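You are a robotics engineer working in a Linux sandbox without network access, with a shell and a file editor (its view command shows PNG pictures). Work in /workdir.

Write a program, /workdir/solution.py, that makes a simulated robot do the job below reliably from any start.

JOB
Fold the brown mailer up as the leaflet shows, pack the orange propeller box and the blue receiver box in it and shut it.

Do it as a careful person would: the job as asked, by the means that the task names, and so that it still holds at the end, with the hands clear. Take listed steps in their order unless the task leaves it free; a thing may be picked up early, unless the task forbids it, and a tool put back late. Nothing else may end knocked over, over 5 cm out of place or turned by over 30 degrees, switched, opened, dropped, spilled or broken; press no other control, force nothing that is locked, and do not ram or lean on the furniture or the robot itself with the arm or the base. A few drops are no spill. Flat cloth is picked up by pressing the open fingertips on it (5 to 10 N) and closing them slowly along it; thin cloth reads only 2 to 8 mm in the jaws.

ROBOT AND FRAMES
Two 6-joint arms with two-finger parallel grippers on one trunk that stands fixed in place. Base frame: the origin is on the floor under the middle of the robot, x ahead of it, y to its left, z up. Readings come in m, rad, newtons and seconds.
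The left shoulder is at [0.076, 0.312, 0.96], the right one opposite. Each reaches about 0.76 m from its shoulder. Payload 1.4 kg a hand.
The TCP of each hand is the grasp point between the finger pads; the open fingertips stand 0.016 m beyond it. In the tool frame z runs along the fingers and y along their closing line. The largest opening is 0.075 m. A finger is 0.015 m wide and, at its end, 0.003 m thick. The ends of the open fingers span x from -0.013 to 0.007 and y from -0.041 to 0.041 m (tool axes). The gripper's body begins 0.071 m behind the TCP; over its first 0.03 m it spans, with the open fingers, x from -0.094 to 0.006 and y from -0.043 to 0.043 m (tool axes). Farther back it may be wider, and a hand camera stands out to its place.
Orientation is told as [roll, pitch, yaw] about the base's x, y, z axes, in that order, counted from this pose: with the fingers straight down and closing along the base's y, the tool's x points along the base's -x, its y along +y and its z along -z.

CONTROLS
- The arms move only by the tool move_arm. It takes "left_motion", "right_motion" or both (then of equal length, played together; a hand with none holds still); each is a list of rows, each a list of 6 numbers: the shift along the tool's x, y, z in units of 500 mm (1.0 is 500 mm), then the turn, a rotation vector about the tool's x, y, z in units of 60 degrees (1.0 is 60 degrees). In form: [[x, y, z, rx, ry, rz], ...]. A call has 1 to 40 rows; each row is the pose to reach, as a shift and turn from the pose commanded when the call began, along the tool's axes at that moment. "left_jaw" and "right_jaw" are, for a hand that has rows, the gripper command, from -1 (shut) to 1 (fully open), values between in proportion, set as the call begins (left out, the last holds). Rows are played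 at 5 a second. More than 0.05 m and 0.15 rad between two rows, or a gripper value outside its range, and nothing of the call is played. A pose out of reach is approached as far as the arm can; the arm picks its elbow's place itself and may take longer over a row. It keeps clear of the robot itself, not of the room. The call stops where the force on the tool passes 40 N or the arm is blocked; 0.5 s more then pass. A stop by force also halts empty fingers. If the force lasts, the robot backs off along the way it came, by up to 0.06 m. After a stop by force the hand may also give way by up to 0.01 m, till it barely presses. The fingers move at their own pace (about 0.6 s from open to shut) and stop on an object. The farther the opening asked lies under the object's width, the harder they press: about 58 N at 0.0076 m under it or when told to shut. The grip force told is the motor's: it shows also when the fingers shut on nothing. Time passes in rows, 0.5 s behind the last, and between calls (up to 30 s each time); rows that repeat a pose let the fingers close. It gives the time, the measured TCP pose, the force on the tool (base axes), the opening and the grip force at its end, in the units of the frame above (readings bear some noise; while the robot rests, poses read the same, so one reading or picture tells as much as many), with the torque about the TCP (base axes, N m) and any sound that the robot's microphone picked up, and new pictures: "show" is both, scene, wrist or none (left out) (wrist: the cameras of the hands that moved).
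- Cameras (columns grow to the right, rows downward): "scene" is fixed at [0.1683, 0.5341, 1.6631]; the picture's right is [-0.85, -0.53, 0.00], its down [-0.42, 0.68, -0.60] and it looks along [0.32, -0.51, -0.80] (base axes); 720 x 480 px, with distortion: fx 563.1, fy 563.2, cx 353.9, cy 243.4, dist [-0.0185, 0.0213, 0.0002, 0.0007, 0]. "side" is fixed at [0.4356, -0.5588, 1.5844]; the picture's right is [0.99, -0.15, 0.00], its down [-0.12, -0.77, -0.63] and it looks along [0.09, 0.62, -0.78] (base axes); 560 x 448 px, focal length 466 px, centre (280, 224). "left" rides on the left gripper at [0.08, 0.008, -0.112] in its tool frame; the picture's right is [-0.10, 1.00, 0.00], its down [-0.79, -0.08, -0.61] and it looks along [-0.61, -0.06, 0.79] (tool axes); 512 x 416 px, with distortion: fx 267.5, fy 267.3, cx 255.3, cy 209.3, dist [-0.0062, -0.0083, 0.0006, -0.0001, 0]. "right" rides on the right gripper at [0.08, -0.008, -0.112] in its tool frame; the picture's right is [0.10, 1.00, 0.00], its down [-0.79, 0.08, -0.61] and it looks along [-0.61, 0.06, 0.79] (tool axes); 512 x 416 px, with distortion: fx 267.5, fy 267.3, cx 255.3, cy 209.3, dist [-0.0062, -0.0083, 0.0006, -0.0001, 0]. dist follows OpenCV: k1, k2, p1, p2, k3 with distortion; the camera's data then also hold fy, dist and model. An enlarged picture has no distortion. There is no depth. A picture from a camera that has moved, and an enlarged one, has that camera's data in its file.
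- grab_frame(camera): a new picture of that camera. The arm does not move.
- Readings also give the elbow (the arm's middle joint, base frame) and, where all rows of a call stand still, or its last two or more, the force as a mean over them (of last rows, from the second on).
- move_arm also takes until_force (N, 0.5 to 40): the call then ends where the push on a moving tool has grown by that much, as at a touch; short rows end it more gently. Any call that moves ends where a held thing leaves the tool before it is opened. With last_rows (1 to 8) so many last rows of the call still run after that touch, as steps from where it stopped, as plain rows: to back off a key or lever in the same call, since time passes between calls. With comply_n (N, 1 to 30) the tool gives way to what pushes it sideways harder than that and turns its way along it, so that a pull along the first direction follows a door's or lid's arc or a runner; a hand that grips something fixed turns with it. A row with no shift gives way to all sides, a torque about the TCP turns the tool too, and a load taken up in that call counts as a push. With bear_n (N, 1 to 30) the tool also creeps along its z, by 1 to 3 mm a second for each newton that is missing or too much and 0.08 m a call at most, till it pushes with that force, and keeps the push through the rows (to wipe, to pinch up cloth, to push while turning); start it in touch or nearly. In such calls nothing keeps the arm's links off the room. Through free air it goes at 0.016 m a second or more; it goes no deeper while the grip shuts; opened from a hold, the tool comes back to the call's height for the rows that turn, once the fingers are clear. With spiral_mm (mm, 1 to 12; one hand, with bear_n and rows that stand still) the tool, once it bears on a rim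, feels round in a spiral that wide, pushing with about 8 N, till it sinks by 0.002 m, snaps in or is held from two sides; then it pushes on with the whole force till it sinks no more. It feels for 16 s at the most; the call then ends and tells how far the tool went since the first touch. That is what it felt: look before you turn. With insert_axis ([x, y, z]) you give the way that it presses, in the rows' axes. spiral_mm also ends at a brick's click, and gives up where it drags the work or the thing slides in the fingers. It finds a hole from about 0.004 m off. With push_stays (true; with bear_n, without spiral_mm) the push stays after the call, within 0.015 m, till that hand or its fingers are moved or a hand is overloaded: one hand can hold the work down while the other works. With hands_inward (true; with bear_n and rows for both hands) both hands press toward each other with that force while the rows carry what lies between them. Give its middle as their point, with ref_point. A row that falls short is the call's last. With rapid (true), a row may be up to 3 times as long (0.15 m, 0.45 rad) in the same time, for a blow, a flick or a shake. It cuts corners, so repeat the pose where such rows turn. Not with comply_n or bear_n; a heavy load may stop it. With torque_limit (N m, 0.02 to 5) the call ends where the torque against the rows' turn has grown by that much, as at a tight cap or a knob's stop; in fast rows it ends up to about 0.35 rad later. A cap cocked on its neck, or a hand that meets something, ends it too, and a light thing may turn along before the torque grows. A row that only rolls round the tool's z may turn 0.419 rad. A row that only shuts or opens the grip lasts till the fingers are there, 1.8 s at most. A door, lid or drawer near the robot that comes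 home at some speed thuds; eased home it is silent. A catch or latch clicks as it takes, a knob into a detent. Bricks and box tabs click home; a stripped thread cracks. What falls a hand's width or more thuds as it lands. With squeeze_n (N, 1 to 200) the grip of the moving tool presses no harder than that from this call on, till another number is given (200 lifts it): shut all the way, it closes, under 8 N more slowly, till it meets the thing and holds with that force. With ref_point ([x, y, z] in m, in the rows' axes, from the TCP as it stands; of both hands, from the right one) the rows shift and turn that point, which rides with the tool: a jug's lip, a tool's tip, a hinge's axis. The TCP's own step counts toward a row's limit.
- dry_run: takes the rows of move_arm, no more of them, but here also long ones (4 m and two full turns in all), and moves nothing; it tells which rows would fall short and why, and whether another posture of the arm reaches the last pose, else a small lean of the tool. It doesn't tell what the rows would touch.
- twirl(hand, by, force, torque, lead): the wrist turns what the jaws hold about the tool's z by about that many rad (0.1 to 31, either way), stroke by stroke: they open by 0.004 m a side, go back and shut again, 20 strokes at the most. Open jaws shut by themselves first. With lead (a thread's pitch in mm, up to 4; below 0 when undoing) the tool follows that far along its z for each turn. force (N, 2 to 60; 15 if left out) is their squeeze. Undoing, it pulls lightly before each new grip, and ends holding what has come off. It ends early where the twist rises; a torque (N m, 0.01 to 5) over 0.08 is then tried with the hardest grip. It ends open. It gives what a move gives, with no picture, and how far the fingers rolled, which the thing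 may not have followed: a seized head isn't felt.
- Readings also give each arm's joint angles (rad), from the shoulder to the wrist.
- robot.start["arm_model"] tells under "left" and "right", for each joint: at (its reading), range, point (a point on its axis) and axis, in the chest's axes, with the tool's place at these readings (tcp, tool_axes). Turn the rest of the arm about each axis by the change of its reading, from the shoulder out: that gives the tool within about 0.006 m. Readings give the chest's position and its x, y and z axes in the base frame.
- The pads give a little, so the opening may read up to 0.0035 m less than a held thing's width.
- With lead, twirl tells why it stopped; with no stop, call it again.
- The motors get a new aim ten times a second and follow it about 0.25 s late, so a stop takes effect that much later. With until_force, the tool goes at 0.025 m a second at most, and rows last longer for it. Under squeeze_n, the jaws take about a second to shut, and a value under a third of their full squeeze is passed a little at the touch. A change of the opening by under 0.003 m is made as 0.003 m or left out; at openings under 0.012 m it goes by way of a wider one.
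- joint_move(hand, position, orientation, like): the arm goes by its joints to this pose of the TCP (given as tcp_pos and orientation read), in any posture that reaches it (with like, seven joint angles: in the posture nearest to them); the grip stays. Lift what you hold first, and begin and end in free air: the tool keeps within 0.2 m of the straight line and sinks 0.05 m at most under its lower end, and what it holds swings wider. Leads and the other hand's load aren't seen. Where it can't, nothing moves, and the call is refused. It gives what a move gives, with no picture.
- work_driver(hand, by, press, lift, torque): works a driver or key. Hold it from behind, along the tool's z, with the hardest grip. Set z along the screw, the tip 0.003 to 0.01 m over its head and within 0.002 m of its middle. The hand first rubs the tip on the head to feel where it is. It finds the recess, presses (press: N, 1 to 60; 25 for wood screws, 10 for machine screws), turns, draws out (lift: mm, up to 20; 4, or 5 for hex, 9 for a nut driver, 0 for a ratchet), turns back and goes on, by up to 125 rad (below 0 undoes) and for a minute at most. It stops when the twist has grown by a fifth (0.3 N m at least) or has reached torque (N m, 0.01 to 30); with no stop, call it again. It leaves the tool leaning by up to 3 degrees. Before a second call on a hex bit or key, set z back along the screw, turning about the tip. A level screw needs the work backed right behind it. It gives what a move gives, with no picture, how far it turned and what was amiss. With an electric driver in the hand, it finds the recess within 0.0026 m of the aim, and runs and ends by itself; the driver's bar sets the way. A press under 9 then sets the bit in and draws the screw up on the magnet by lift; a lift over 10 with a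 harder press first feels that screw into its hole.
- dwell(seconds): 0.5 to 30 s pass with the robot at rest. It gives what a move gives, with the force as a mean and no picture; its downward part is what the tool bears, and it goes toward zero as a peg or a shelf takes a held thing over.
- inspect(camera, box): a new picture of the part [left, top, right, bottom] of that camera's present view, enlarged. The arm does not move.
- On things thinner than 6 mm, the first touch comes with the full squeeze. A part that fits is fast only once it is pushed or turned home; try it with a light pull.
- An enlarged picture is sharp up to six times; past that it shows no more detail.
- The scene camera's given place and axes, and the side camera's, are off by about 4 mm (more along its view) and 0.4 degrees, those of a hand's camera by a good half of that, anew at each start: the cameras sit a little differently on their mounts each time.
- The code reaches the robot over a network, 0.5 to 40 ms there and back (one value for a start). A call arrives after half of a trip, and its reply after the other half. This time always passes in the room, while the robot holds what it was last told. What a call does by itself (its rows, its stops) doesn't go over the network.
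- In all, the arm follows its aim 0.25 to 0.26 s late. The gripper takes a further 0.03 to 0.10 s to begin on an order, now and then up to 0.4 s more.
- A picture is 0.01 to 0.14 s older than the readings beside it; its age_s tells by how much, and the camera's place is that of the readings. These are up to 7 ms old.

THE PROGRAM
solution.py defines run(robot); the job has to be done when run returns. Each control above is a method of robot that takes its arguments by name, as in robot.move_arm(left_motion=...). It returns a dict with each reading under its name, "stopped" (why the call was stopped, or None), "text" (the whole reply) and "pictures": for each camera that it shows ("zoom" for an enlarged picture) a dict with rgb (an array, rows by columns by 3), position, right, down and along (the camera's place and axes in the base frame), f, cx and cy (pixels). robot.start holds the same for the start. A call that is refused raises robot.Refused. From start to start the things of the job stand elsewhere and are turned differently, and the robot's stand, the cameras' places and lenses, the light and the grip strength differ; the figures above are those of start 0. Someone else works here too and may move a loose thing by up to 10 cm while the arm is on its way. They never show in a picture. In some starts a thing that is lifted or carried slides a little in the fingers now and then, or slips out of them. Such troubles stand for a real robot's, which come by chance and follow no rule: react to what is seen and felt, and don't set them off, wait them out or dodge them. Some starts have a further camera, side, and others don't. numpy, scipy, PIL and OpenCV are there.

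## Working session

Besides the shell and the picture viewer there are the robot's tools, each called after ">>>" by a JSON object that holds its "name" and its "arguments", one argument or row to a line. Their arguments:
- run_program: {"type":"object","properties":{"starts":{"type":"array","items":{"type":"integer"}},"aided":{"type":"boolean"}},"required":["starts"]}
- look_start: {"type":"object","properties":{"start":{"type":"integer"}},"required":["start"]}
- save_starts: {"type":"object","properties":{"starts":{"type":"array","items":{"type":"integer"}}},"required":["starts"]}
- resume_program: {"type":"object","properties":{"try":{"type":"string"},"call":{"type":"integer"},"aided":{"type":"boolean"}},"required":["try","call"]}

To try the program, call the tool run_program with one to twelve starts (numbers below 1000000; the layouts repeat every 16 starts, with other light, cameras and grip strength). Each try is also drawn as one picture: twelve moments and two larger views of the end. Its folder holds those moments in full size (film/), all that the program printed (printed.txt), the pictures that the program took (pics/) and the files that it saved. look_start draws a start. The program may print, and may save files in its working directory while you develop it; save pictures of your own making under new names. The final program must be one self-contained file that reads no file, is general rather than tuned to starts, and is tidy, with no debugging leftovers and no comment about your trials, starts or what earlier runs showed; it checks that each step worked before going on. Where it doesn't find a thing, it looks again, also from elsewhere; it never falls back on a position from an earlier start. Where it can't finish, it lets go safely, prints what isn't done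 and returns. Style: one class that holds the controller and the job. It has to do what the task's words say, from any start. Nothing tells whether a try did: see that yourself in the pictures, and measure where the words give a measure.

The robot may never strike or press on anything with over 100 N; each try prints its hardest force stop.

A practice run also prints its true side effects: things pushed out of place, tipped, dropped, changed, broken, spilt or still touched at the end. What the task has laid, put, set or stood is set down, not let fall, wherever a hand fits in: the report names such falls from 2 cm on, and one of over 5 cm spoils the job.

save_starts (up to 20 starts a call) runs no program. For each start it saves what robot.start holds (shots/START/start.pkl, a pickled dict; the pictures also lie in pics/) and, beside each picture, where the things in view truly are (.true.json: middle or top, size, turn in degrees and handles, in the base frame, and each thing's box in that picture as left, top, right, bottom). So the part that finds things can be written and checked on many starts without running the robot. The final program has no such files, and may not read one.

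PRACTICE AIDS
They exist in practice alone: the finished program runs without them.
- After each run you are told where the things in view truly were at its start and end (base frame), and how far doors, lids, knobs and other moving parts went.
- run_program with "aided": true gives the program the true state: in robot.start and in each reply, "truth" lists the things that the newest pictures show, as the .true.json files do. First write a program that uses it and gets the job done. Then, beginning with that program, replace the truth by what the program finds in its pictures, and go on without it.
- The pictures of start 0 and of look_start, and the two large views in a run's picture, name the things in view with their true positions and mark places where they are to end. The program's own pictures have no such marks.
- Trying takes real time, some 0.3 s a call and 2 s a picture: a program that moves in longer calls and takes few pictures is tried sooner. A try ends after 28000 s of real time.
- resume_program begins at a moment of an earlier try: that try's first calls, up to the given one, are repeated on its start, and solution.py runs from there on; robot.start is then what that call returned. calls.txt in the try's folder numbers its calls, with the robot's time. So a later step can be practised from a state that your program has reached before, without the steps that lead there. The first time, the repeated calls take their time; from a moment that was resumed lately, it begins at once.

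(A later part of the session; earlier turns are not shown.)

```bash
cd /workdir && cat src/h_shut.py src/y_job.py src/z_run.py
```

```text
    # ---------------------------------------------------------------- shutting

    def on_tuck(self, hand, lid, tuck, tilt, along=36):
        point = apply(panel_frames({**self.fold, 'lid': lid, 'tuck': tuck})['tuck'], [-SIDE[hand] * 18, 207.7 + along, 0])
        return self.at(point, 90 + 90 * SIDE[hand], 44, -SIDE[hand] * tilt)

    def hold_lid(self, hand):
        """Pinch the tuck flap, stand the lid upright and bear on it. Both creases are bent alike, or the mailer would slide."""
        lid, tuck = self.fold['lid'], self.fold['tuck']
        tilt = max(15, lid + tuck)
        start = self.on_tuck(hand, lid, tuck, tilt)
        lid += (tilt - lid - tuck) / 2
        self.travel({hand: shift(z=40) @ start}, {hand: 50})
        self.move(hand, start, pace=10)
        self.move(hand, self.on_tuck(hand, lid, tilt - lid, tilt), jaw=0, pace=8, rest=6, squeeze_n=50)
        self.say('pinched',hand[0],['lid','tuck'],((0,60,110),130))
        steps = [(lid + k * (1 - lid), tilt + k * max(0, 28 - tilt)) for k in np.linspace(0, 1, 5)]
        self.move(hand, *[shift(z=-2.5) @ self.on_tuck(hand, lid, tilt - lid, tilt) for lid, tilt in steps], pace=6)
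        self.say('stood',hand[0],['lid','tuck'],((0,60,110),130))
        self.press(hand, 9, 12)
        self.say('borne',hand[0],['lid','tuck'],((0,60,110),130))
        self.expect('lid', -3, 8)
        self.expect('tuck', max(tilt, 28) + 6, 10)
        self.look(OTHER[hand])

    def fold_wing(self, hand, last):
        wing = hand + ' wing'

        def pose(angle, behind=6):
            x, y, z = apply(panel_frames({**self.fold, wing: angle})[wing], [-SIDE[hand] * 116, 165, -behind])
            return self.beside(hand, [abs(x), y, z], np.interp(angle, [0, 70], [14, 28]), 47)

        first = self.fold[wing] - 3
        start = pose(first, 22)
        self.travel({hand: start @ shift(z=-40)}, {hand: 0})
        P=[wing,'lid','tuck']; Z=((0,60,110),130)
        self.move(hand, start, *map(pose, np.linspace(first, last, 18)), pace=8, rest=2)
        self.robot.dwell(seconds=8)
        self.move(hand, *map(pose, np.linspace(last, 60, 10)), pose(60) @ shift(z=-50), pace=10)
        self.say('wing off','',P,Z)
        self.expect(wing, 88, 35)

    def free_lid(self, hand):
        self.move(hand, shift(z=1) @ self.tip(hand), jaw=50, rest=4, squeeze_n=200)
        self.move(hand, shift(z=15) @ self.aim[hand] @ shift(z=-40))
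        self.expect('lid', min(-17, self.fold['lid']), 9)
        self.expect('tuck', self.fold['tuck'], 12)

    def bend_tuck(self, hand):
        """Turn the pinched tuck flap down against the lid."""
        lid, tilt = self.fold['lid'], self.fold['lid'] + self.fold['tuck']
        steps = [(lid + k * (-25 - lid), tilt + k * (72 - tilt)) for k in np.linspace(0, 1, 12)]
        self.move(hand, *[shift(z=-4) @ self.on_tuck(hand, lid, tilt - lid, tilt) for lid, tilt in steps], pace=7)
        self.say('bent',hand[0],['lid','tuck'],((0,60,110),130))
        self.robot.dwell(seconds=5)
        self.move(hand, *[shift(z=-2) @ self.on_tuck(hand, -22, tilt + 22, tilt) for tilt in (66, 58, 50, 42)], pace=7)
        self.expect('lid', -23, 8)
        self.expect('tuck', 56, 12)

    def astride(self, hand, along, lid, tuck, tilt, width, clear=2.5):
        """A hand whose fingers straddle the tuck flap's crease. The front fingertip is on the flap, `along` from the crease,
        or, where that is negative, the rear one is on the lid."""
        point = apply(panel_frames({**self.fold, 'lid': lid, 'tuck': tuck})['tuck' if along > 0 else 'lid'], [0, 207.7 + along, -clear])
        return self.at(point + np.sign(along) * width / 2 * np.array([0, cos(tilt), sin(tilt)]), 90 + 90 * SIDE[hand], 19, -SIDE[hand] * tilt)

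    def wedge_tuck(self, hand, goal=116):
        """Bow the tuck flap down under the front fingertip, and take it and the lid between the fingers as a wedge. It is
        bent no farther than it must be to pass the front wall, for only its spring keeps the lid shut."""
        P=['lid','tuck']; Z=((0,20,90),130)
        lid, tuck = self.fold['lid'], self.fold['tuck']
        start = self.astride(hand, 40, lid, tuck, 15, 60, 14)
        self.travel({hand: shift(z=20) @ start}, {hand: 60})
        keys = np.array([[lid, tuck, 15], [max(lid, 13), tuck + 1, 11], [max(lid, 15), 88, 5], [max(lid, 19), 106, -10]])
        self.move(hand, start, *[self.astride(hand, 39, *angles, 60) for pair in zip(keys[:2], keys[1:]) for angles in np.linspace(*pair, 6)], pace=7)
        self.say('88',hand[0],P,Z)
        self.move(hand, *[self.astride(hand, 39, *angles, 60) for pair in zip(keys[2:], keys[3:]) for angles in np.linspace(*pair, 6)], pace=7, rest=2)
        self.say('bow',hand[0],P,Z)
        self.sight_lid(hand, keys[-1, 0] + 2, 99, 12)
        lid, tuck, along = self.fold['lid'], self.fold['tuck'], self.fingertip_on(hand, 'tuck')
        self.say('along %.0f'%along)
        if not 20 < along < 49 or tuck < 80:
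            return
        offset = shift(*self.aim[hand][:3, 3] - self.astride(hand, along, lid, tuck, -10, 60)[:3, 3])
        width = along * sin(goal) / sin(60) + 3
        for k in np.linspace(0, 1, 5)[1:]:
            jaw = 60 + k * (width - 60)
            self.move(hand, offset @ self.astride(hand, along, lid + k * (19 - lid), tuck + k * (goal - tuck), -10, jaw), jaw=jaw, pace=5)
        self.say('wedged',hand[0],P,Z)
        self.sight_lid(hand, 21, goal - 2, 8)

    def sight_lid(self, hand, lid, tuck, doubt):
        self.expect('lid', lid, doubt)
        self.expect('tuck', tuck, doubt)
        self.look(OTHER[hand])

    def fingertip_on(self, hand, panel):
        """How far beyond the tuck flap's crease the front fingertip lies on the flap, or the rear one on the lid."""
        finger = [0, SIDE[hand] * self.opening(hand) / (2 if panel == 'lid' else -2), 0]
        return apply(inv(self.mailer @ panel_frames(self.fold)[panel]) @ self.tip(hand), finger)[1] - 207.7

    def swing_lid(self, hand, last):
        """Swing the wedged lid about its crease. The wedge tends to creep out of the fingers, so they take it up first."""
        def lid_at(angle):
            return self.mailer @ panel_frames({**self.fold, 'lid': angle})['lid']

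        P=['lid','tuck']; Z=((0,20,90),130)
        first, tuck = self.fold['lid'], self.fold['tuck']
        if tuck < 111:
            self.move(hand, jaw=self.opening(hand) - 3 - (111 - tuck) / 2, rest=2)
        grip = inv(lid_at(first)) @ self.aim[hand]
        self.move(hand, *[lid_at(lid) @ shift(y=(first - lid) / 25) @ grip for lid in np.linspace(first, last, 6)], pace=6, rest=2)
        self.say('swung',hand[0],P,Z)
        self.sight_lid(hand, last - 2, max(112, tuck - 4), 8)

    def lay_lid(self, hand):
        """Let the tuck flap go behind the front wall, and lay the lid down with the rear fingertip."""
        P=['lid','tuck']; Z=((0,20,90),130)
        along, width = self.fingertip_on(hand, 'lid'), self.opening(hand)
        for lid, tilt, wider in ((73, 28, 6), (78, 14, 16), (84, 4, 24), (88, 0, 24)):
            self.move(hand, self.astride(hand, along, lid, 0, tilt, width + wider, 4), jaw=width + wider, pace=6)
            self.say(lid,hand[0],P,Z)
        self.rise(hand, 40)
        self.say('laid',hand[0],P,Z)
        self.expect('lid', 84, 10, 50)
        self.expect('tuck', 94, 8, 68)

    def press_lid(self, hand):
        P=['lid','tuck']; Z=((0,20,90),130)
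        poses = [self.astride(hand, -18, lid, 0, 0, 0) for lid in np.linspace(self.fold['lid'] - 8, 88, 5)]
        self.travel({hand: shift(z=15) @ poses[0]}, {hand: 0})
        self.move(hand, *poses, pace=5)
        self.press(hand, 11, 12)
        self.say('pressed',hand[0],P,Z)
        self.robot.dwell(seconds=10)
        self.rise(hand, 40)
        self.say('off',hand[0],P,Z)
        self.expect('lid', 90, 6, 79)
        self.expect('tuck', 89, 4, 98)

    # ---------------------------------------------------------------- the job

    @staticmethod
    def until(done, trouble, tries=3):
        """Count the tries of a step until its check holds."""
        for attempt in range(tries):
            if done():
                return
            yield attempt
        if not done():
            raise RuntimeError(trouble)

    def prepare(self):
        """Calibrate, and choose the blank's places: crosswise for front and back wall, then with the lid to the far side."""
        for _ in range(3):
            self.find_blank()
            if self.calibrate():
                break
        else:
            raise RuntimeError('the cameras and the arms do not agree')
        middle = np.clip(self.mat[:, 1].mean(), -90, 55)
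        lid_side = np.sign(middle + 15 * self.mailer[0, 0])
        place = shift(np.clip(self.mat[0, 0] + 130, 350, 415), lid_side * max(lid_side * middle - 76, -38))
        self.crosswise = place @ turn('z', 90 - 90 * lid_side)
        self.bench = shift(max(405, self.mat[0, 0] + 55), middle) @ turn('z', -90)
        self.shutting = shift(400, np.clip(middle, -75, -30)) @ turn('z', -93)

    def clear_way(self):
        """Move the boxes aside where they lie within the flat blank's reach."""
        def out_of_the_way(name):
            self.locate(name)
            return cdist(apply(self.box[name], BOX_SHEETS[name].points[BOX_SHEETS[name].rows[0]]), card).min() > 24

        places = [*self.places_toward(self.crosswise, [0, 48, 0], 0.999, 12), self.bench]
        card = np.vstack([apply(place, points) for place in places for points in (BLANK.points, [[0, 290, 0]])])
        self.locate('blue')
        for name, other in zip(BOXES, reversed(BOXES)):
            for _ in self.until(lambda: out_of_the_way(name), f'the {name} box is in the way', 5):
                y = self.bench[1, 3] + 292 * np.sign(self.box[name][1, 3] - self.bench[1, 3])
                spots = [shift(np.clip(self.mat[0, 0] + x, 370, 540), y) for x in (90, 170, 250, 330)]
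                spot = max(spots, key=lambda spot: min(125, np.linalg.norm(spot - self.box[other])))
                self.fetch(name, spot, range(0, 360, 90 if name == 'blue' else 180), (15, 5, 28, 38))
        self.watch(*SIDE)

    def lift_edge(self, panel, attempt=0):
        """Loosen a flap until a fingertip can get behind its edge; with each attempt that takes more."""
        hand = self.hand_at(panel)
        along, length, lean, swing, out = {'front': (-25, 57.2, 15, 24, 90), 'tuck': (0, 52.8, 15, 24, 190)}.get(
            panel, (15 * SIDE[hand], 56.1, 20, 30, 130))
        for _ in range(4):
            if self.outline()[list(FLAT).index(panel)][:, 2].max() > 7 + 4 * attempt:
                return
            self.loosen(panel, along, length, lean, swing)
            self.watch(hand, out=out)

    def raise_front(self):
        for attempt in self.until(lambda: self.fold['front'] > 70, 'the front wall is not up', 4):
            if not attempt or not self.placed(self.crosswise, 2.5):
                self.slide_blank(self.crosswise)
            self.lift_edge('front', attempt)
            self.fold_front()
            self.watch(*SIDE)

    def raise_back(self):
        for attempt in self.until(lambda: self.fold['back'] > 68, 'the back wall is not up', 4):
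            self.steer(self.crosswise, 2)
            self.watch(self.hand_at('back'), out=190)
            self.lift_edge('tuck', attempt)
            self.fold_back()
            self.watch(*SIDE, out=100, height=50)

    def fold_ears(self):
        self.steer(self.bench)
        for hand in SIDE:
            self.lift_edge(hand + ' inner')
        for hand in SIDE:
            for wall in ('back', 'front'):
                for _ in self.until(lambda: self.fold[f'{hand} {wall} ear'] > 72, f'the {hand} {wall} ear is not in'):
                    self.hold_floor(OTHER[hand], -20)
                    self.fold_ear(hand, wall, 146)
                    self.watch(hand)

    def raise_sides(self):
        self.steer(self.bench, 3)
        for hand in ('right', 'left'):
            for attempt in self.until(lambda: self.fold[hand + ' top'] > 22 < self.fold[hand + ' outer'], f'the {hand} side wall is not up'):
                self.hold_floor(OTHER[hand])
                self.lift_edge(hand + ' inner', attempt)
                self.raise_side(hand)
                self.watch(hand, out=100)

    def roll_sides(self):
        self.steer(self.bench, 3.5)
        for hand in SIDE:
            for _ in self.until(lambda: self.fold[hand + ' top'] + self.fold[hand + ' inner'] > 165, f'the {hand} wall is not locked', 4):
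                self.hold_floor(OTHER[hand])
                for wall in ('front', 'back'):
                    if self.fold[wall] < 83:
                        self.square_wall(hand, wall)
                        self.watch(hand, out=100)
                self.roll_side(hand)
                self.watch(hand, out=100)
        for panel in set(self.doubt) - {'lid', 'tuck', 'left wing', 'right wing'}:
            self.fold[panel] = self.otherwise[panel] = 90.0
            del self.doubt[panel]

    def packed(self, name):
        """Whether a camera sees a good part of the box's top within the mailer's walls."""
        views = self.paint(self.watch(*SIDE), name)
        inside = apply(self.mailer, np.mgrid[-78:79:2, -48:49:2, 18:19].reshape(3, -1).T)
        self.note('packed', name, [4 * np.sum(sample(view.colour * view.free, project(view, inside)) > 0.5) / BOXES[name][:2].prod() for view in views])
        return max(4 * np.sum(sample(view.colour * view.free, project(view, inside)) > 0.5) for view in views) > 0.25 * BOXES[name][:2].prod()

    def pack(self):
        for name, y, *manner in (('orange', 6, (0, 180), (15, 5, 28, 36)), ('blue', -20, (-90,), (21, 15, 26), 12)):
            for _ in self.until(lambda: self.packed(name), f'the {name} box is not packed', 6):
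                self.steer(self.bench, 3)
                self.locate(name)
                hand = self.fetch(name, self.mailer @ shift(0, y, CARD), *manner)
                if hand and name == 'orange':
                    self.push_back(hand)

    def fold_wings(self):
        for hand in ('right', 'left'):
            for _ in self.until(lambda: self.fold[hand + ' wing'] > 80, f'the {hand} wing is not in'):
                self.steer(self.shutting, 1 if hand == 'right' else 2.5)
                self.stand_by(hand, out=90, height=60)
                self.hold_lid(OTHER[hand])
                self.fold_wing(hand, 149)
                self.free_lid(OTHER[hand])
                self.watch(*SIDE, out=90, height=60)

    def fold_tuck(self):
        for _ in self.until(lambda: self.fold['tuck'] > 48, 'the tuck flap is not folded'):
            self.steer(self.shutting, 2.5)
            self.stand_by('left', out=90, height=60)
            self.hold_lid('right')
            self.bend_tuck('right')
            self.free_lid('right')
            self.watch(*SIDE, out=90, height=60)

    def shut(self):
        for _ in self.until(lambda: self.fold['lid'] > 68, 'the tuck flap is not in'):
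            self.steer(self.shutting, 1.3)
            self.stand_by('left', out=130, height=60)
            self.wedge_tuck('right')
            for lid in (46, 71):
                if self.fold['tuck'] > 102:
                    self.swing_lid('right', lid)
            if self.fold['lid'] > 62:
                self.lay_lid('right')
            else:
                self.free_lid('right')
            self.watch(*SIDE)
        for _ in range(3):
            self.press_lid('right')
            self.watch(*SIDE)
            if self.fold['lid'] > 87:
                return
        raise RuntimeError('the lid does not stay shut')

    def recover(self):
        """Let go and find the mailer anew, whatever has become of it."""
        self.let_go()
        self.doubt = {panel: 20.0 for panel in list(FLAT)[1:] if self.fold[panel] != 90}
        for _ in self.vantages():
            with suppress(InterruptedError):
                self.look(*SIDE, stray=20)
                return self.watch(*SIDE, out=120, height=50)
        raise RuntimeError('the mailer is not to be seen')

    def work_through(self, stage):
        for attempt in range(4):
            try:
                if attempt:
                    self.recover()
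                return stage()
            except InterruptedError as cause:
                self.note('interrupted', cause)
                trouble = cause
        raise RuntimeError(trouble)

    def run(self):
        stages = {self.prepare: 'finding the mailer', self.clear_way: 'making room', self.raise_front: 'the front wall',
                  self.raise_back: 'the back wall', self.fold_ears: 'the ears', self.raise_sides: 'the outer side walls',
                  self.roll_sides: 'the inner side walls', self.pack: 'packing', self.fold_wings: 'the wings',
                  self.fold_tuck: 'the tuck flap', self.shut: 'shutting the lid'}
        try:
            for stage in list(stages):
                self.work_through(stage)
                del stages[stage]
        except (RuntimeError, self.robot.Refused) as trouble:
            print(f'Stopped, as {trouble}. Not done: {", ".join(stages.values())}.')
            with suppress(InterruptedError, self.robot.Refused):
                self.let_go()
        with suppress(InterruptedError, self.robot.Refused):
            self.park(*SIDE)


def run(robot):
    MailerJob(robot).run()
```

```bash
cd /workdir && cat src/a_head.py src/c_motion.py
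```

```text
"""Fold the mailer, pack the two boxes and shut it.

Lengths are in mm and angles in degrees, except joint angles (rad). Poses are 4x4 matrices. The world frame is the
robot's base frame lifted to the table top. The mailer frame lies under the middle of the mailer's floor, with X along
its long side and Y toward the lid. A hand's pose is that of the point between its fingertips.
"""
import re
from contextlib import suppress
from itertools import product
from types import SimpleNamespace

import cv2
import numpy as np
from scipy.optimize import least_squares
from scipy.spatial.distance import cdist
from scipy.spatial.transform import Rotation

SIDE = {'left': 1, 'right': -1}
OTHER = {'left': 'right', 'right': 'left'}
TABLE_HEIGHT = 740.0
CARD = 1.5
JOINT_RANGE = np.array([[-2.58, 3.02], [-1.54, 2.06], [0.035, 3.05], [-1.536, 1.536], [0.035, 3.107], [-2.06, 2.06]])
PLAN = np.stack(np.meshgrid(np.arange(130, 830, 4), np.arange(-600, 600, 4), indexing='ij'), -1)
SHELF = 172, 155
FINGER_BALLS = np.array([[-2, 2, -7, 8], [-10, 4, -26, 17], [-22, 6, -50, 26], [-55, 8, -72, 26], [-14, 10, -72, 22]])
FINGER_HULL = np.array([[x, y, z] for z, back, thick in ((2, -10, 5), (-30, -34, 12), (-72, -95, 27)) for x in (back, 8) for y in (-2, thick)])
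FINGER_APEX = np.array([5.0, 38.8, 0])
BODY_BALLS = np.array([[-80, 24, -96, 26], [-14, 24, -94, 24], [-48, 0, -135, 34], [-48, 0, -185, 36], [40, 0, -129, 14],
                       [82, 6, -130, 22]])


def shift(x=0.0, y=0.0, z=0.0):
    pose = np.eye(4)
    pose[:3, 3] = x, y, z
    return pose


def turn(axis, degrees):
    """Rotation about the axis 'x', 'y' or 'z'."""
    i, j = {'x': (1, 2), 'y': (2, 0), 'z': (0, 1)}[axis]
    pose = np.eye(4)
    pose[i, i] = pose[j, j] = cos(degrees)
    pose[j, i] = sin(degrees)
    pose[i, j] = -pose[j, i]
    return pose


def twist(six):
    """Pose from a shift and a rotation vector in rad."""
    pose = shift(*six[:3])
    pose[:3, :3] = cv2.Rodrigues(np.array(six[3:], float))[0]
    return pose


def untwist(pose):
    return np.r_[pose[:3, 3], Rotation.from_matrix(pose[:3, :3]).as_rotvec()]


def sin(degrees):
    return np.sin(np.radians(degrees))


def cos(degrees):
    return np.cos(np.radians(degrees))


def wrap(degrees, period=360):
    return (degrees + period / 2) % period - period / 2


def heading(vector):
    return np.degrees(np.arctan2(vector[1], vector[0]))


def apply(pose, points):
    return np.asarray(points, float) @ pose[:3, :3].T + pose[:3, 3]


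def hand_pose(point, camera, lean=0.0, tilt=0.0):
    """Fingers down at a point, the camera on the side with that heading. The wrist leans toward the camera's side by
    `lean`; `tilt` swings the fingers along their closing line, toward the heading camera + 90."""
    return shift(*point) @ turn('z', camera) @ turn('x', tilt) @ turn('y', lean) @ turn('x', 180)


inv = np.linalg.inv


class MailerJob:
    """Controller and job. A step that is cut short raises InterruptedError: its stage is then taken up again from what
    is seen. RuntimeError ends the job."""

    def __init__(self, robot):
        self.robot = robot
        self.reply = robot.start
        self.error = {hand: np.zeros(24) for hand in SIDE}
        self.command = {hand: self.read_pose(hand) for hand in SIDE}
        self.aim = {hand: self.tip(hand) for hand in SIDE}
        pictures = {camera: make_view(picture) for camera, picture in robot.start['pictures'].items()}
        self.seat = {hand: inv(self.read_pose(hand)) @ pictures[hand].given for hand in SIDE}
        self.fixed = {camera: view for camera, view in pictures.items() if camera not in SIDE}
        self.skew = {camera: np.zeros(6) for camera in pictures}
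        self.mat = np.array([[130.0, -600], [830, 600]])
        self.mailer = self.seen_at = self.crosswise = self.bench = self.shutting = shift(400)
        self.fold, self.otherwise, self.doubt = dict(FLAT), dict(FLAT), {}
        self.box = {}
        self.clicks = 0

    # ---------------------------------------------------------------- arm model

    @staticmethod
    def links(hand, joints):
        """Frames at the shoulder, elbow, forearm's end, wrist and fingertips."""
        side, q = SIDE[hand], np.degrees(joints)
        shoulder = shift(60, 300 * side, 960 - TABLE_HEIGHT) @ turn('z', -side * q[0]) @ shift(20) @ turn('y', q[1])
        elbow = shoulder @ shift(z=264) @ turn('y', q[2])
        forearm = elbow @ shift(-60, 0, 245) @ turn('y', q[3] - 180)
        wrist = forearm @ shift(z=-74) @ turn('x', side * (q[4] - 90))
        return shoulder, elbow, forearm, wrist, wrist @ turn('z', side * q[5]) @ turn('y', 180) @ shift(44, 0, 182.3)

    @staticmethod
    def solve(hand, pose):
        """Joint angles for a fingertip pose of the ideal arm, and the slack (rad) to its limits."""
        side = SIDE[hand]
        wrist = apply(pose, [-44, 0, -182.3]) - [60, 300 * side, 960 - TABLE_HEIGHT]
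        swing = np.arctan2(wrist[1], wrist[0])
        m = turn('z', -np.degrees(swing)) @ pose @ turn('y', 180)
        pitch = np.arctan2(m[0, 2], m[2, 2])
        out, up = np.hypot(*wrist[:2]) - 20 + 74 * np.sin(pitch), wrist[2] + 74 * np.cos(pitch)
        upper, fore = 264, np.hypot(245, 60)
        stretch = (out ** 2 + up ** 2 - upper ** 2 - fore ** 2) / (2 * upper * fore)
        bend = np.arccos(np.clip(stretch, -1, 1))
        q2 = np.arctan2(out, up) - np.arctan2(fore * np.sin(bend), upper + fore * np.cos(bend))
        q3 = bend + np.arctan2(60, 245)
        q = np.array([-side * swing, q2, q3, pitch + np.pi - q2 - q3, np.pi / 2 - side * np.arcsin(np.clip(m[1, 2], -1, 1)),
                      side * np.arctan2(m[1, 0], m[1, 1])])
        return q, min((q - JOINT_RANGE[:, 0]).min(), (JOINT_RANGE[:, 1] - q).min(), 2 * (0.97 - stretch))

    def weight_torques(self, hand, joints):
        shoulder, elbow, forearm, wrist, tips = self.links(hand, joints)
        pivots = np.array([frame[:3, 3] for frame in (shoulder, elbow, forearm, wrist, wrist)])
        axes = np.array([shoulder[:3, 1]] * 3 + [SIDE[hand] * wrist[:3, 0], SIDE[hand] * wrist[:3, 2]])
        centres = np.array([pivots[:2].mean(0), pivots[1:3].mean(0), pivots[3], pivots[3], apply(tips, [-40, 0, -96])])
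        arms = (centres[None] - pivots[:, None]) * np.triu(np.tile([1.5, 1.0, 0.45, 0.4, 0.6], (5, 1)))[..., None]
        arms = arms.sum(1) * 9.8e-3
        return np.r_[0, arms[:, 0] * axes[:, 1] - arms[:, 1] * axes[:, 0]]

    def mount(self, hand, error):
        foot = shift(60, 300 * SIDE[hand], 180)
        return foot @ twist(error[18:24]) @ inv(foot)

    def true_pose(self, hand, read):
        """Where the fingertips are when the motors give this pose. The error holds the joints' offsets and sag, and the
        misalignments of the hand and of the arm's foot."""
        error, joints = self.error[hand], self.solve(hand, read)[0]
        joints = joints + error[:6] + error[6:12] * self.weight_torques(hand, joints)
        return self.mount(hand, error) @ self.links(hand, joints)[-1] @ twist(error[12:18])

    def joints_for(self, hand, pose):
        """Motor angles that bring the fingertips to a true pose, and the slack to the limits."""
        error = self.error[hand]
        joints, slack = self.solve(hand, inv(self.mount(hand, error)) @ pose @ inv(twist(error[12:18])))
        joints = joints - error[:6] - error[6:12] * self.weight_torques(hand, joints)
        return joints, min(slack, (joints - JOINT_RANGE[:, 0]).min(), (JOINT_RANGE[:, 1] - joints).min())

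    # ---------------------------------------------------------------- readings

    def read_pose(self, hand):
        pose = shift(*np.array(self.reply[hand + '_tcp_pos']) * 1000 - [0, 0, TABLE_HEIGHT])
        pose[:3, :3] = Rotation.from_euler('xyz', self.reply[hand + '_orientation']).as_matrix()
        return pose @ turn('y', 180) @ shift(z=16)

    def tip(self, hand):
        return self.true_pose(hand, self.read_pose(hand))

    def local_tip(self, hand):
        return inv(self.mailer) @ self.tip(hand)

    def opening(self, hand):
        return self.reply[hand + '_grip_width'] * 1000

    def push(self, hand):
        return self.reply[hand + '_force'][2]

    # ---------------------------------------------------------------- motion

    def play(self, paths, jaws=None, **options):
        """Play a list of true poses for each hand, one a row."""
        count = max(len(path) for path in paths.values())
        paths = {hand: path + path[-1:] * (count - len(path)) for hand, path in paths.items()}
        motions, ends = {}, {}
        for hand, path in paths.items():
            solved = [self.joints_for(hand, pose) for pose in path[:40]]
            if min(slack for _, slack in solved) < -0.04:
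                raise InterruptedError(f'the {hand} arm cannot reach')
            reads = [self.links(hand, joints)[-1] for joints, _ in solved]
            rows = [untwist(inv(self.command[hand] @ shift(z=-16)) @ read @ shift(z=-16)) for read in reads]
            motions[hand + '_motion'] = (rows / np.repeat([500, np.pi / 3], 3)).tolist()
            if jaws and hand in jaws:
                motions[hand + '_jaw'] = float(np.clip(jaws[hand] / 37.5 - 1, -1, 1))
            ends[hand] = reads[-1], path[len(reads) - 1]
        self.reply = self.robot.move_arm(**motions, **options)
        self.clicks += 'click' in self.reply['text']
        stop, played = self.reply['stopped'], 40
        if stop:
            paths = {hand: paths.get(hand, [self.aim[hand]] * count) for hand in SIDE}
        for hand in paths:
            self.command[hand], self.aim[hand] = (self.read_pose(hand), self.tip(hand)) if stop else ends[hand]
        if stop:
            if 'left the tool' not in stop:
                raise InterruptedError('a hand has met something')
            played = min(count - 1, int(re.search(r'row (\d+)', stop).group(1)))
            paths = {hand: path[:played] + self.line(self.aim[hand], [path[played]], 20) + path[played + 1:]
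                     for hand, path in paths.items()}
        if played < count:
            self.play({hand: path[played:] for hand, path in paths.items()}, jaws, **options)

    def resync(self, hand):
        """In free air, put the robot's commanded pose back to one that is known here."""
        self.command[hand], self.aim[hand] = self.read_pose(hand), self.tip(hand)
        self.reply = self.robot.joint_move(hand=hand, position=self.reply[hand + '_tcp_pos'],
                                           orientation=self.reply[hand + '_orientation'], like=self.reply[hand + '_joint angles'])

    def line(self, start, poses, pace):
        """Rows along straight pieces through the poses, at most `pace` mm apart."""
        rows = []
        for end in poses:
            way, swing = end[:3, 3] - start[:3, 3], untwist(inv(start) @ end)[3:]
            count = int(max(np.linalg.norm(way) / pace, np.linalg.norm(swing) / min(0.12, pace / 100)) + 0.999) or 1
            rows += [shift(*way * k) @ start @ twist([0, 0, 0, *swing * k]) for k in np.arange(1, count + 1) / count]
            start = end
        return rows

    def glide(self, ways, pace=20, rest=1, jaws=None, **options):
        """Move each hand along straight pieces through its poses, then let it rest for some rows."""
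        rows = {hand: self.line(self.aim[hand], poses, pace) for hand, poses in ways.items()}
        self.play({hand: path + path[-1:] * rest for hand, path in rows.items()}, jaws, **options)

    def move(self, hand, *poses, jaw=None, **options):
        self.glide({hand: poses or [self.aim[hand]]}, jaws=None if jaw is None else {hand: jaw}, **options)

    def rise(self, hand, height, **options):
        self.move(hand, shift(z=height) @ self.aim[hand], **options)

    def balls(self, hand, pose, width):
        """Centres and radii of balls that cover the hand and the forearm."""
        _, elbow, forearm, *_ = self.links(hand, self.solve(hand, pose)[0])
        half = np.vstack([FINGER_BALLS + [0, width / 2, 0, 0], BODY_BALLS])
        both = np.vstack([half, half * [1, -1, 1, 1]])
        arm = [apply(forearm, [60, 0, -74]), forearm[:3, 3], *apply(elbow, [[-60, 0, z] for z in (180, 120, 60)])]
        return np.vstack([np.c_[apply(pose, both[:, :3]), both[:, 3]], np.c_[arm, [42, 52, 38, 38, 38]]])

    @staticmethod
    def shelf_gap(balls):
        return (np.maximum(balls[:, 0] - SHELF[0], balls[:, 2] - SHELF[1]) - balls[:, 3]).min()

    def reachable(self, hand, poses):
        """The least slack along the poses; negative also where the hand would come near the robot's own shelf."""
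        return min(min(self.joints_for(hand, pose)[1], self.shelf_gap(self.balls(hand, pose, 20)) / 100 - 0.08) for pose in poses)

    def obstacles(self, hands):
        """Balls that cover the raised card and those hands."""
        card = np.vstack([np.vstack([outline, (outline[::2] + outline.mean(0)) / 2]) for outline in self.outline()])
        card = card[card[:, 2] > 15]
        return np.vstack([np.c_[card, np.full(len(card), 4)], [[0, 0, -999, 0]],
                          *[self.balls(hand, self.aim[hand], self.opening(hand)) for hand in hands]])

    @staticmethod
    def apart(balls, others):
        return (cdist(balls[:, :3], others[:, :3]) - balls[:, 3:] - others[:, 3]).min()

    def gap(self, hand, pose, width, obstacles):
        balls = self.balls(hand, pose, width)
        leaflet = max(560, self.mat[1, 0] - 65) + 0.5 * balls[:, 2] - balls[:, 0] - balls[:, 3]
        return min(self.apart(balls, obstacles), self.shelf_gap(balls), (balls[:, 2] - balls[:, 3]).min() - 20, leaflet.min() + 10)

    def swing(self, hand, *stops):
        """Poses along straight pieces between the stops, turning the way that the joints allow."""
        for start, end in zip(stops, stops[1:]):
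            first, last = self.joints_for(hand, start)[0], self.joints_for(hand, end)[0]
            for k in np.linspace(0, 1, 2 + int(np.abs(last - first).max() / 0.08))[1:-1]:
                pose = self.true_pose(hand, self.links(hand, first + k * (last - first))[-1])
                pose[:3, 3] = start[:3, 3] + k * (end[:3, 3] - start[:3, 3])
                yield pose
            yield end

    def route(self, hand, goal, width, obstacles):
        """The rows of the freest of several ways to the goal: up, over and down."""
        def cost(rows):
            slack = min(self.joints_for(hand, pose)[1] for pose in rows)
            return len(rows) + 1e6 * max(0, -slack) + sum(max(0, 30 - self.gap(hand, pose, width, obstacles)) ** 2 / 20 for pose in rows)

        best = np.inf, None
        for via in ([], [hand_pose([320, self.mailer[1, 3] + 150 * SIDE[hand], 140], 150 * SIDE[hand], 15)], [self.parked(hand)]):
            for height in (70, 110, 150, 200):
                stops = [shift(z=max(0, height - pose[2, 3])) @ pose for pose in (self.aim[hand], *via, goal)]
                rows = self.line(self.aim[hand], [stops[0], *self.swing(hand, *stops), goal], 35)
                best = min(best, (cost(rows), rows), key=lambda choice: choice[0])
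            if best[0] < 150:
                break
        return best[1]

    def travel(self, goals, jaws=None):
        """Bring the hands to their goals through free air. One that bears on the mailer's floor first rises out of it."""
        for hand in goals:
            if self.aim[hand][2, 3] < 10:
                self.rise(hand, 75 - self.aim[hand][2, 3], rest=0)
        obstacles = self.obstacles([hand for hand in SIDE if hand not in goals])
        routes = {hand: self.route(hand, goal, (jaws or {}).get(hand, self.opening(hand)), obstacles) for hand, goal in goals.items()}
        self.play({hand: rows + rows[-1:] for hand, rows in routes.items()}, jaws, squeeze_n=200)

    def parked(self, hand):
        return hand_pose([300, 330 * SIDE[hand], 170], 150 * SIDE[hand], 10)

    def at(self, point, camera, lean=0.0, tilt=0.0):
        """A hand pose given in the mailer frame."""
        return self.mailer @ hand_pose(point, camera, lean, tilt)

    def press(self, hand, force, depth=28):
        """Lower a hand until it bears on something with that force."""
        def bearing():
            return self.tip(hand)[2, 3] - self.aim[hand][2, 3] > 2.2

        lowest = self.aim[hand][2, 3] - depth
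        while self.aim[hand][2, 3] > lowest and not (bearing() and self.push(hand) > force - 1.5):
            self.rise(hand, -np.clip((force - self.push(hand)) / 3, 1, 3), rest=0)
        if not bearing():
            raise InterruptedError('a hand has found nothing to bear on')

    def let_go(self):
        """Open the fingers a little and draw the hands back from whatever they touch."""
        for hand in SIDE:
            self.move(hand, self.tip(hand), jaw=min(75, self.opening(hand) + 10), rest=3, squeeze_n=200)
            ways = [shift(z=up) @ self.aim[hand] @ shift(z=-back) for up, back in ((10, 80), (10, 50), (0, 30), (0, 0))]
            self.move(hand, max(ways, key=lambda way: min(0, self.reachable(hand, [way]))))
```

```bash
cd /workdir && cat src/d_vision.py src/g_pack.py
```

```text
    # ---------------------------------------------------------------- seeing

    def camera_pose(self, camera, given):
        if camera in SIDE:
            given = self.true_pose(camera, given @ inv(self.seat[camera])) @ self.seat[camera]
        return given @ twist(self.skew[camera])

    def mask_arms(self, camera, view):
        view.camera, view.pose, view.free = camera, self.camera_pose(camera, view.given), np.ones_like(view.light)
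        for hand in SIDE:
            pose, width = self.tip(hand), self.opening(hand)
            if hand == camera:
                view.free[int(0.72 * len(view.free)):] = 0
                for side in (1, -1):
                    corners = project(view, apply(pose, (FINGER_HULL + [0, width / 2, 0]) * [1, side, 1]))
                    cv2.fillConvexPoly(view.free, cv2.convexHull(corners.astype(np.int32)), 0)
                continue
            upper_arm = [frame[:3, 3] for frame in self.links(hand, self.solve(hand, pose)[0])[:2]]
            balls = np.vstack([self.balls(hand, pose, width), np.c_[np.linspace(*upper_arm, 6), np.full(6, 52)]])
            depths = (balls[:, :3] - view.pose[:3, 3]) @ view.pose[:3, 2]
            for pixel, radius, depth in zip(project(view, balls[:, :3]), balls[:, 3] + 9, depths):
                if depth > radius:
                    cv2.circle(view.free, pixel.astype(int).tolist(), int(radius * view.focal[0] / depth), 0, -1)
        return view

    def outline(self):
        frames = panel_frames(self.fold).values()
        return [apply(self.mailer @ frame, BLANK.points[row[::2]]) for frame, row in zip(frames, BLANK.rows)]

    def in_sight(self, camera):
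        """The share of the mailer that no arm hides from a fixed camera."""
        view = self.mask_arms(camera, self.fixed[camera])
        return sample(view.free, project(view, np.vstack(self.outline()))).mean()

    def see(self, camera, margin=None):
        """A new view. With a margin, that of a fixed camera is enlarged to the mailer and so much around it."""
        if margin and camera in self.fixed:
            view, points = self.fixed[camera], np.vstack(self.outline())
            pixels = np.vstack([project(view, points + margin * step) for step in np.vstack([np.eye(3), -np.eye(3)])])
            box = np.clip([pixels.min(0), pixels.max(0)], 0, view.free.shape[::-1]).astype(int)
            if np.ptp(box, axis=0).min() > 40:
                return self.mask_arms(camera, make_view(self.robot.inspect(camera=camera, box=box.ravel().tolist())['pictures']['zoom']))
        return self.mask_arms(camera, make_view(self.robot.grab_frame(camera=camera)['pictures'][camera]))

    def paint(self, views, thing):
        """Prepare the views for tracking a thing. The wood around the mat has the colour of the card, so it tells nothing."""
        for view in views:
            view.colour = view.match = colour_of(thing, view)
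            if thing == 'mailer':
                behind = on_table(view, np.dstack(np.indices(view.free.shape)[::-1]))[..., :2]
                on_mat = ((behind > self.mat[0] + 8) & (behind < self.mat[1] - 8)).all(-1)
                view.match = np.where(on_mat, view.colour, np.minimum(view.colour, 0))
            else:
                size = int(8 * view.focal[0] / view.pose[2, 3]) | 1
                view.colour = view.match = cv2.morphologyEx(view.colour, cv2.MORPH_CLOSE, np.ones((size, size)))
        return views

    def vantages(self):
        """Bring the hands to one place after another from which the table can be seen."""
        for x, y, camera in ((300, 330, 150), (390, 190, 170), (330, 400, 180), (420, 260, 120)):
            self.travel({hand: hand_pose([x, y * side, 165], camera * side, 14) for hand, side in SIDE.items()}, dict.fromkeys(SIDE, 75))
            yield

    def find_mat(self, views):
        blue = np.uint8(plan(views, lambda view: colour_of('mat', view)) > 0.3)
        _, labels, stats, _ = cv2.connectedComponentsWithStats(cv2.morphologyEx(blue, cv2.MORPH_OPEN, np.ones((5, 5))))
        points = PLAN[(labels > 0) & (stats[labels, cv2.CC_STAT_AREA] > 500)]
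        if len(points) > 2000:
            self.mat = np.percentile(points, [0.3, 99.7], axis=0)
        return len(points) > 2000

    def find_blank(self):
        """Find the mat and the flat blank with the fixed cameras."""
        views = []
        for _ in self.vantages():
            views += [self.see(camera) for camera in self.fixed]
            if self.find_mat(views):
                self.mailer, score = search(plan(self.paint(views, 'mailer'), lambda view: view.match), BLANK.chart >= 0, 16, 4)
                if score > 0.5:
                    self.seen_at = self.mailer
                    return
        raise RuntimeError('the flat mailer is not to be seen')

    def find_box(self, name, views):
        """Look for a box in the views. Tells whether it was found."""
        def fit(guess):
            def shape(values):
                return guess @ shift(*values[:2], BOXES[name][2] - CARD) @ turn('z', values[2]), dict.fromkeys(sheet.parents, -90)

            result = track(near, sheet, shape, np.array([8, 8, 8.0]))
            return result.found, shift(z=CARD - BOXES[name][2]) @ shape(result.values)[0]

        sheet = BOX_SHEETS[name]
        image = plan(self.paint(views, name), lambda view: view.match, BOXES[name][2])
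        image[((PLAN < self.mat[0] - 100) | (PLAN > self.mat[1] + 100)).any(-1)] = -1
        guess, score = search(image, sheet.chart == 0, 12, 10)
        near = [view for view in views if sample(view.free, project(view, guess[None, :3, 3]))[0] > 0.99]
        if score < 0.3 or not near:
            return False
        found, self.box[name] = max(fit(guess), fit(guess @ turn('z', 90)), key=lambda choice: choice[0])
        self.note('box', name, score, found)
        return found > 0.15

    def locate(self, name):
        if not any(self.find_box(name, [self.see(camera) for camera in self.skew]) for _ in self.vantages()):
            raise RuntimeError(f'the {name} box is not to be seen')

    def expect(self, panel, angle, doubt, failed=None):
        """Note the angle that a step should have left a crease at, and the angle if it has failed."""
        self.fold[panel], self.doubt[panel] = angle, doubt
        if failed is not None:
            self.otherwise[panel] = failed

    def fit_mailer(self, views, pose, fold, stray, doubts):
        def shape(values):
            loose = {panel: fold[panel] + value for panel, value in zip(doubts, values[3:])}
            return pose @ shift(*values[:2]) @ turn('z', values[2]), {**fold, **loose}

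        index = {panel: 3 + number for number, panel in enumerate(doubts)}
        pairs = [(index[BLANK.parents[panel]], index[panel]) for panel in index
                 if BLANK.parents[panel] in index and not panel.endswith(('ear', 'wing'))]
        fit = track(views, BLANK, shape, np.array([stray, stray, stray / 2.5, *doubts.values()]), pairs)
        fit.pose, fit.fold = shape(fit.values)
        return fit

    def look(self, *hands, stray=8):
        """Measure the mailer's pose and its loose creases with the fixed cameras and those of these hands."""
        def best(poses, stray):
            return max((self.fit_mailer(views, pose, fold, stray, self.doubt) for pose in poses for fold in folds), key=lambda fit: fit.score)

        def take_views(margin):
            return self.paint([self.see(camera, margin) for camera in (*hands, *self.fixed)
                               if camera in SIDE or self.in_sight(camera) > 0.2], 'mailer')

        folds = [self.fold, self.otherwise] if max(abs(self.fold[panel] - self.otherwise[panel]) for panel in FLAT) > 6 else [self.fold]
        views = take_views(3 * stray + 10)
        fit = best([self.mailer], stray)
        self.note('look', views, stray, fit)
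        if fit.found < 0.38 or np.hypot(*fit.values[:2]) > 2.5 * stray:
            views = take_views(150)
            fit = best([self.mailer, self.seen_at], 45)
            folds.append(fit.fold)
            fit = best([fit.pose], 8)
            self.note('look', views, 45, fit)
        if fit.found < 0.3:
            raise InterruptedError('the mailer is not to be seen')
        self.mailer = self.seen_at = fit.pose
        self.fold, self.otherwise, self.doubt = fit.fold, dict(fit.fold), dict.fromkeys(self.doubt, 4.0)
        return views

    def stand_by(self, *hands, out=60, height=30):
        """Bring the hands to their own sides of the mailer, where their cameras see it."""
        goals = {hand: hand_pose(self.mailer[:3, 3] + [0, out * SIDE[hand], height], 180, 15, 38 * SIDE[hand]) @ shift(25, 0, -150)
                 for hand in hands}
        self.travel(goals, dict.fromkeys(hands, 75))

    def watch(self, *hands, stray=8, **place):
        self.stand_by(*hands, **place)
        return self.look(*hands, stray=stray)

    # ---------------------------------------------------------------- calibration

    def viewpoints(self, hand, count):
        """Poses from which a hand's camera sees the blank, with the joints spread as widely as they can be."""
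        side, middle, obstacles = SIDE[hand], apply(self.mailer, [0, 48, 0]), self.obstacles([OTHER[hand]])
        poses = [hand_pose(middle + [x, y * side, 0], camera * side, lean, tilt) @ shift(25, 0, -back)
                 for x, y, back in ((-70, 0, 150), (-10, 70, 130), (-10, -20, 170)) for camera in range(60, 241, 30)
                 for lean in (-12, 12, 38) for tilt in (-42, -20, 0, 20, 42)]
        poses = [pose for pose in poses if self.solve(hand, pose)[1] > 0.15 and self.gap(hand, pose, 75, obstacles) > 40]
        joints = np.array([self.solve(hand, pose)[0] for pose in poses]) * [2, 1.5, 1.5, 1, 1, 0.6]
        chosen = [joints[:, 5].argmin()]
        while len(chosen) < count:
            chosen.append(cdist(joints, joints[chosen]).min(1).argmax())
        return [poses[index] for index in sorted(chosen, key=lambda index: joints[index, 5])]

    def sight_blank(self, view):
        """The flat blank's pose before a camera, and the weights of that measurement; None if it is not clearly seen."""
        def shape(values):
            return self.mailer @ twist(values / scale), FLAT

        scale = np.repeat([1, 180 / np.pi], 3)
        fit = track(self.paint([view], 'mailer'), BLANK, shape, np.array([20, 20, 14, 2.5, 2.5, 4]))
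        spread = (inv(fit.information) + np.diag(np.repeat([0.5, 0.15], 3) ** 2)) / np.outer(scale, scale)
        self.note('sight', view, fit.found, fit.values)
        return (view, inv(view.pose) @ shape(fit.values)[0], inv(np.linalg.cholesky(spread))) if fit.found > 0.35 else None

    def adjust(self, sights, apexes):
        """Fit the errors of both arms and all cameras to the sights of the blank. Returns the share that agrees."""
        def take_on(values):
            values = values * doubt
            self.mailer = blank @ shift(*values[:2]) @ turn('z', values[2])
            self.error = dict(zip(SIDE, values[3:51].reshape(2, 24)))
            self.skew = dict(zip(self.skew, values[51:].reshape(-1, 6)))

        def misses(values):
            take_on(values)
            poses = [weights @ untwist(inv(self.camera_pose(view.camera, view.given) @ seen) @ self.mailer) for view, seen, weights in sights]
            tips = [apply(inv(self.seat[hand] @ twist(self.skew[hand])), FINGER_APEX * [[1, -1, 1], [1, 1, 1]]) for hand in apexes]
            return np.r_[np.ravel(poses), np.ravel([tip[:, :2] / tip[:, 2:] - rays for tip, rays in zip(tips, apexes.values())]) / 0.002, values]

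        arm = np.repeat([0.05, 0.01, 1.0, 0.005, 10, 0.02], [6, 6, 3, 3, 3, 3])
        cameras = [np.repeat([2.3, 0.0045] if camera in SIDE else [5, 0.008], 3) for camera in self.skew]
        blank, doubt = self.mailer, np.concatenate([[15, 15, 3], arm, arm, *cameras])
        values = np.zeros(len(doubt))
        for loss in ('soft_l1', 'cauchy'):
            values = least_squares(misses, values, loss=loss, f_scale=2.5, max_nfev=8).x
        return np.mean(np.linalg.norm(misses(values)[:6 * len(sights)].reshape(-1, 6), axis=1) < 7)

    def calibrate(self):
        """Measure the arms and the cameras against the flat blank. Tells whether the measurements agree."""
        sights, apexes, clearest = [], {}, dict.fromkeys(self.fixed, 0.3)
        for hand in SIDE:
            self.park(OTHER[hand])
            views = []
            for pose in self.viewpoints(hand, 11):
                self.travel({hand: pose}, {hand: 75})
                views.append(self.see(hand))
                for camera in self.fixed:
                    if self.in_sight(camera) > clearest[camera] + 0.15:
                        clearest[camera] = self.in_sight(camera)
                        sights.append(self.sight_blank(self.see(camera, 45)))
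            sights += map(self.sight_blank, views)
            view, backdrop = views[-1], np.percentile([np.exp(view.light) for view in views], 75, axis=0)
            guesses = project(view, apply(self.tip(hand), FINGER_APEX * [[1, -1, 1], [1, 1, 1]]))
            apexes[hand] = (np.array([finger_apex(backdrop, guess) for guess in guesses]) - view.centre) / view.focal
        sights = [sight for sight in sights if sight]
        self.note('cal', sights, apexes)
        agreeing = self.adjust(sights, apexes)
        self.aim = {hand: self.true_pose(hand, self.command[hand]) for hand in SIDE}
        return agreeing > 0.8 and min(sum(view.camera == hand for view, *_ in sights) for hand in SIDE) >= 7


    # ---------------------------------------------------------------- the two boxes

    def carrying(self, hand, grip, start, goal):
        """The way of a hand that carries a box low over the table to above the goal. Into the mailer it goes from one end,
        having turned well clear of it."""
        stops = [shift(z=24) @ start, shift(z=24) @ goal]
        if np.hypot(*(inv(self.mailer) @ goal)[:2, 3]) < 50:
            side = np.sign((inv(self.mailer) @ start)[0, 3])
            stops[1:] = [shift(*self.mailer[:3, :3] @ [side * x, y, z]) @ goal
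                         for x, y, z in ((245, -35, 24), (180, -12, 24), (155, -8, 72), (0, 0, 72))]
        return [stops[0] @ grip, *self.swing(hand, *[stop @ grip for stop in stops])]

    def choose_carry(self, name, goal, cameras, leans):
        """The hand, its grip in the box's frame, and the box's pose, for the easiest carry to the goal."""
        obstacles, choices = self.obstacles([]), []
        for hand, camera, lean, start in product(SIDE, cameras, leans, (self.box[name], self.box[name] @ turn('z', 180))):
            grip = hand_pose([0, 0, 4], camera, lean)
            slack = self.reachable(hand, [start @ grip, shift(z=45) @ start @ grip, goal @ grip, shift(z=70) @ goal @ grip])
            if slack > 0.03 and self.gap(hand, shift(z=25) @ start @ grip, 75, obstacles) > -5:
                way = self.carrying(hand, grip, start, goal)
                gap = min(self.apart(self.balls(hand, pose, 50), obstacles) for pose in way[:-1:2])
                ease = min(slack, 0.15) - 0.02 * leans.index(lean) - len(way) / 800 + min(gap, 5) / 150 + 1e-4 * SIDE[hand] * start[1, 3]
                if self.reachable(hand, way[::2]) > 0:
                    choices.append((ease, hand, grip, start))
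        return max(choices, key=lambda choice: choice[0])[1:] if choices else None

    def carry(self, name, hand, grip, start, goal, nudge):
        """Pick a box up, set it down at the goal and nudge it along its Y; or put it back if it does not go down there.
        Tells whether it has arrived."""
        def held():
            return abs(self.opening(hand) - width + 1) < 4

        width, arrived = abs(grip[:2, 1]) @ BOXES[name][:2], False
        way = self.carrying(hand, grip, start, goal)
        self.travel({hand: shift(z=32) @ start @ grip}, {hand: 75})
        self.move(hand, start @ grip, pace=10, rest=2)
        self.move(hand, jaw=0, rest=6, squeeze_n=30)
        self.say('gripped '+name,hand[0],(),(apply(inv(self.mailer),start[:3,3]),130))
        if held():
            with suppress(InterruptedError):
                self.move(hand, *way, pace=25, rest=3)
                self.say('over '+name,hand[0],(),((0,0,50),130))
                if held():
                    self.move(hand, shift(z=-1) @ goal @ grip, pace=8, rest=2)
                    arrived = self.tip(hand)[2, 3] < 30
                if arrived and nudge:
                    self.move(hand, goal @ shift(y=nudge) @ grip, pace=4, rest=2)
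            self.say('down '+name,hand[0],(),((0,0,50),130))
            if held() and not arrived:
                nearest = cdist([self.tip(hand)[:3, 3]], [pose[:3, 3] for pose in way]).argmin()
                self.move(hand, *way[nearest::-1], start @ grip, pace=15, rest=2)
        self.move(hand, shift(z=1) @ self.tip(hand), jaw=min(75, max(width, self.opening(hand)) + 8), rest=3, squeeze_n=200)
        self.rise(hand, 80 - self.aim[hand][2, 3])
        return arrived

    def push_back(self, hand):
        """Push the orange box against the back wall to make room in front of it."""
        def pose(y, z):
            return shift(*apply(self.mailer, [0, y, z]) - self.aim[hand][:3, 3]) @ self.aim[hand]

        self.move(hand, pose(-22, 60), jaw=0)
        self.move(hand, pose(-22, 8), pose(11, 8), pace=7, rest=2)
        self.say('pushed',hand[0],(),((0,0,50),130))
        self.move(hand, pose(-3, 10), pose(-3, 80))

    def fetch(self, name, goal, cameras, leans, nudge=0):
        """Bring a box to the goal. Returns the hand that carried it, or None if the box was only drawn nearer or
        was not where it had been."""
        choice = self.choose_carry(name, goal, cameras, leans)
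        if not choice:
            top = self.box[name][:3, 3] + [0, 0, BOXES[name][2]]
            hand = 'left' if top[1] > self.mailer[1, 3] else 'right'
            self.park(OTHER[hand])
            self.slide({hand: np.linspace(top, [np.clip(top[0], 380, 500), self.bench[1, 3] + 270 * SIDE[hand], top[2]], 26)})
            return None
        hand, grip, start = choice
        self.park(OTHER[hand])
        self.travel({hand: start @ grip @ shift(15, 0, -80)}, {hand: 75})
        if not self.find_box(name, [self.see(hand)]):
            return None
        off = inv(start) @ self.box[name]
        swing = wrap(heading(off[:, 0]), 180)
        if np.hypot(*off[:2, 3]) > 20 or abs(swing) > 12:
            return None
        return hand if self.carry(name, hand, grip, start @ shift(*off[:2, 3]) @ turn('z', swing), goal, nudge) else None
```

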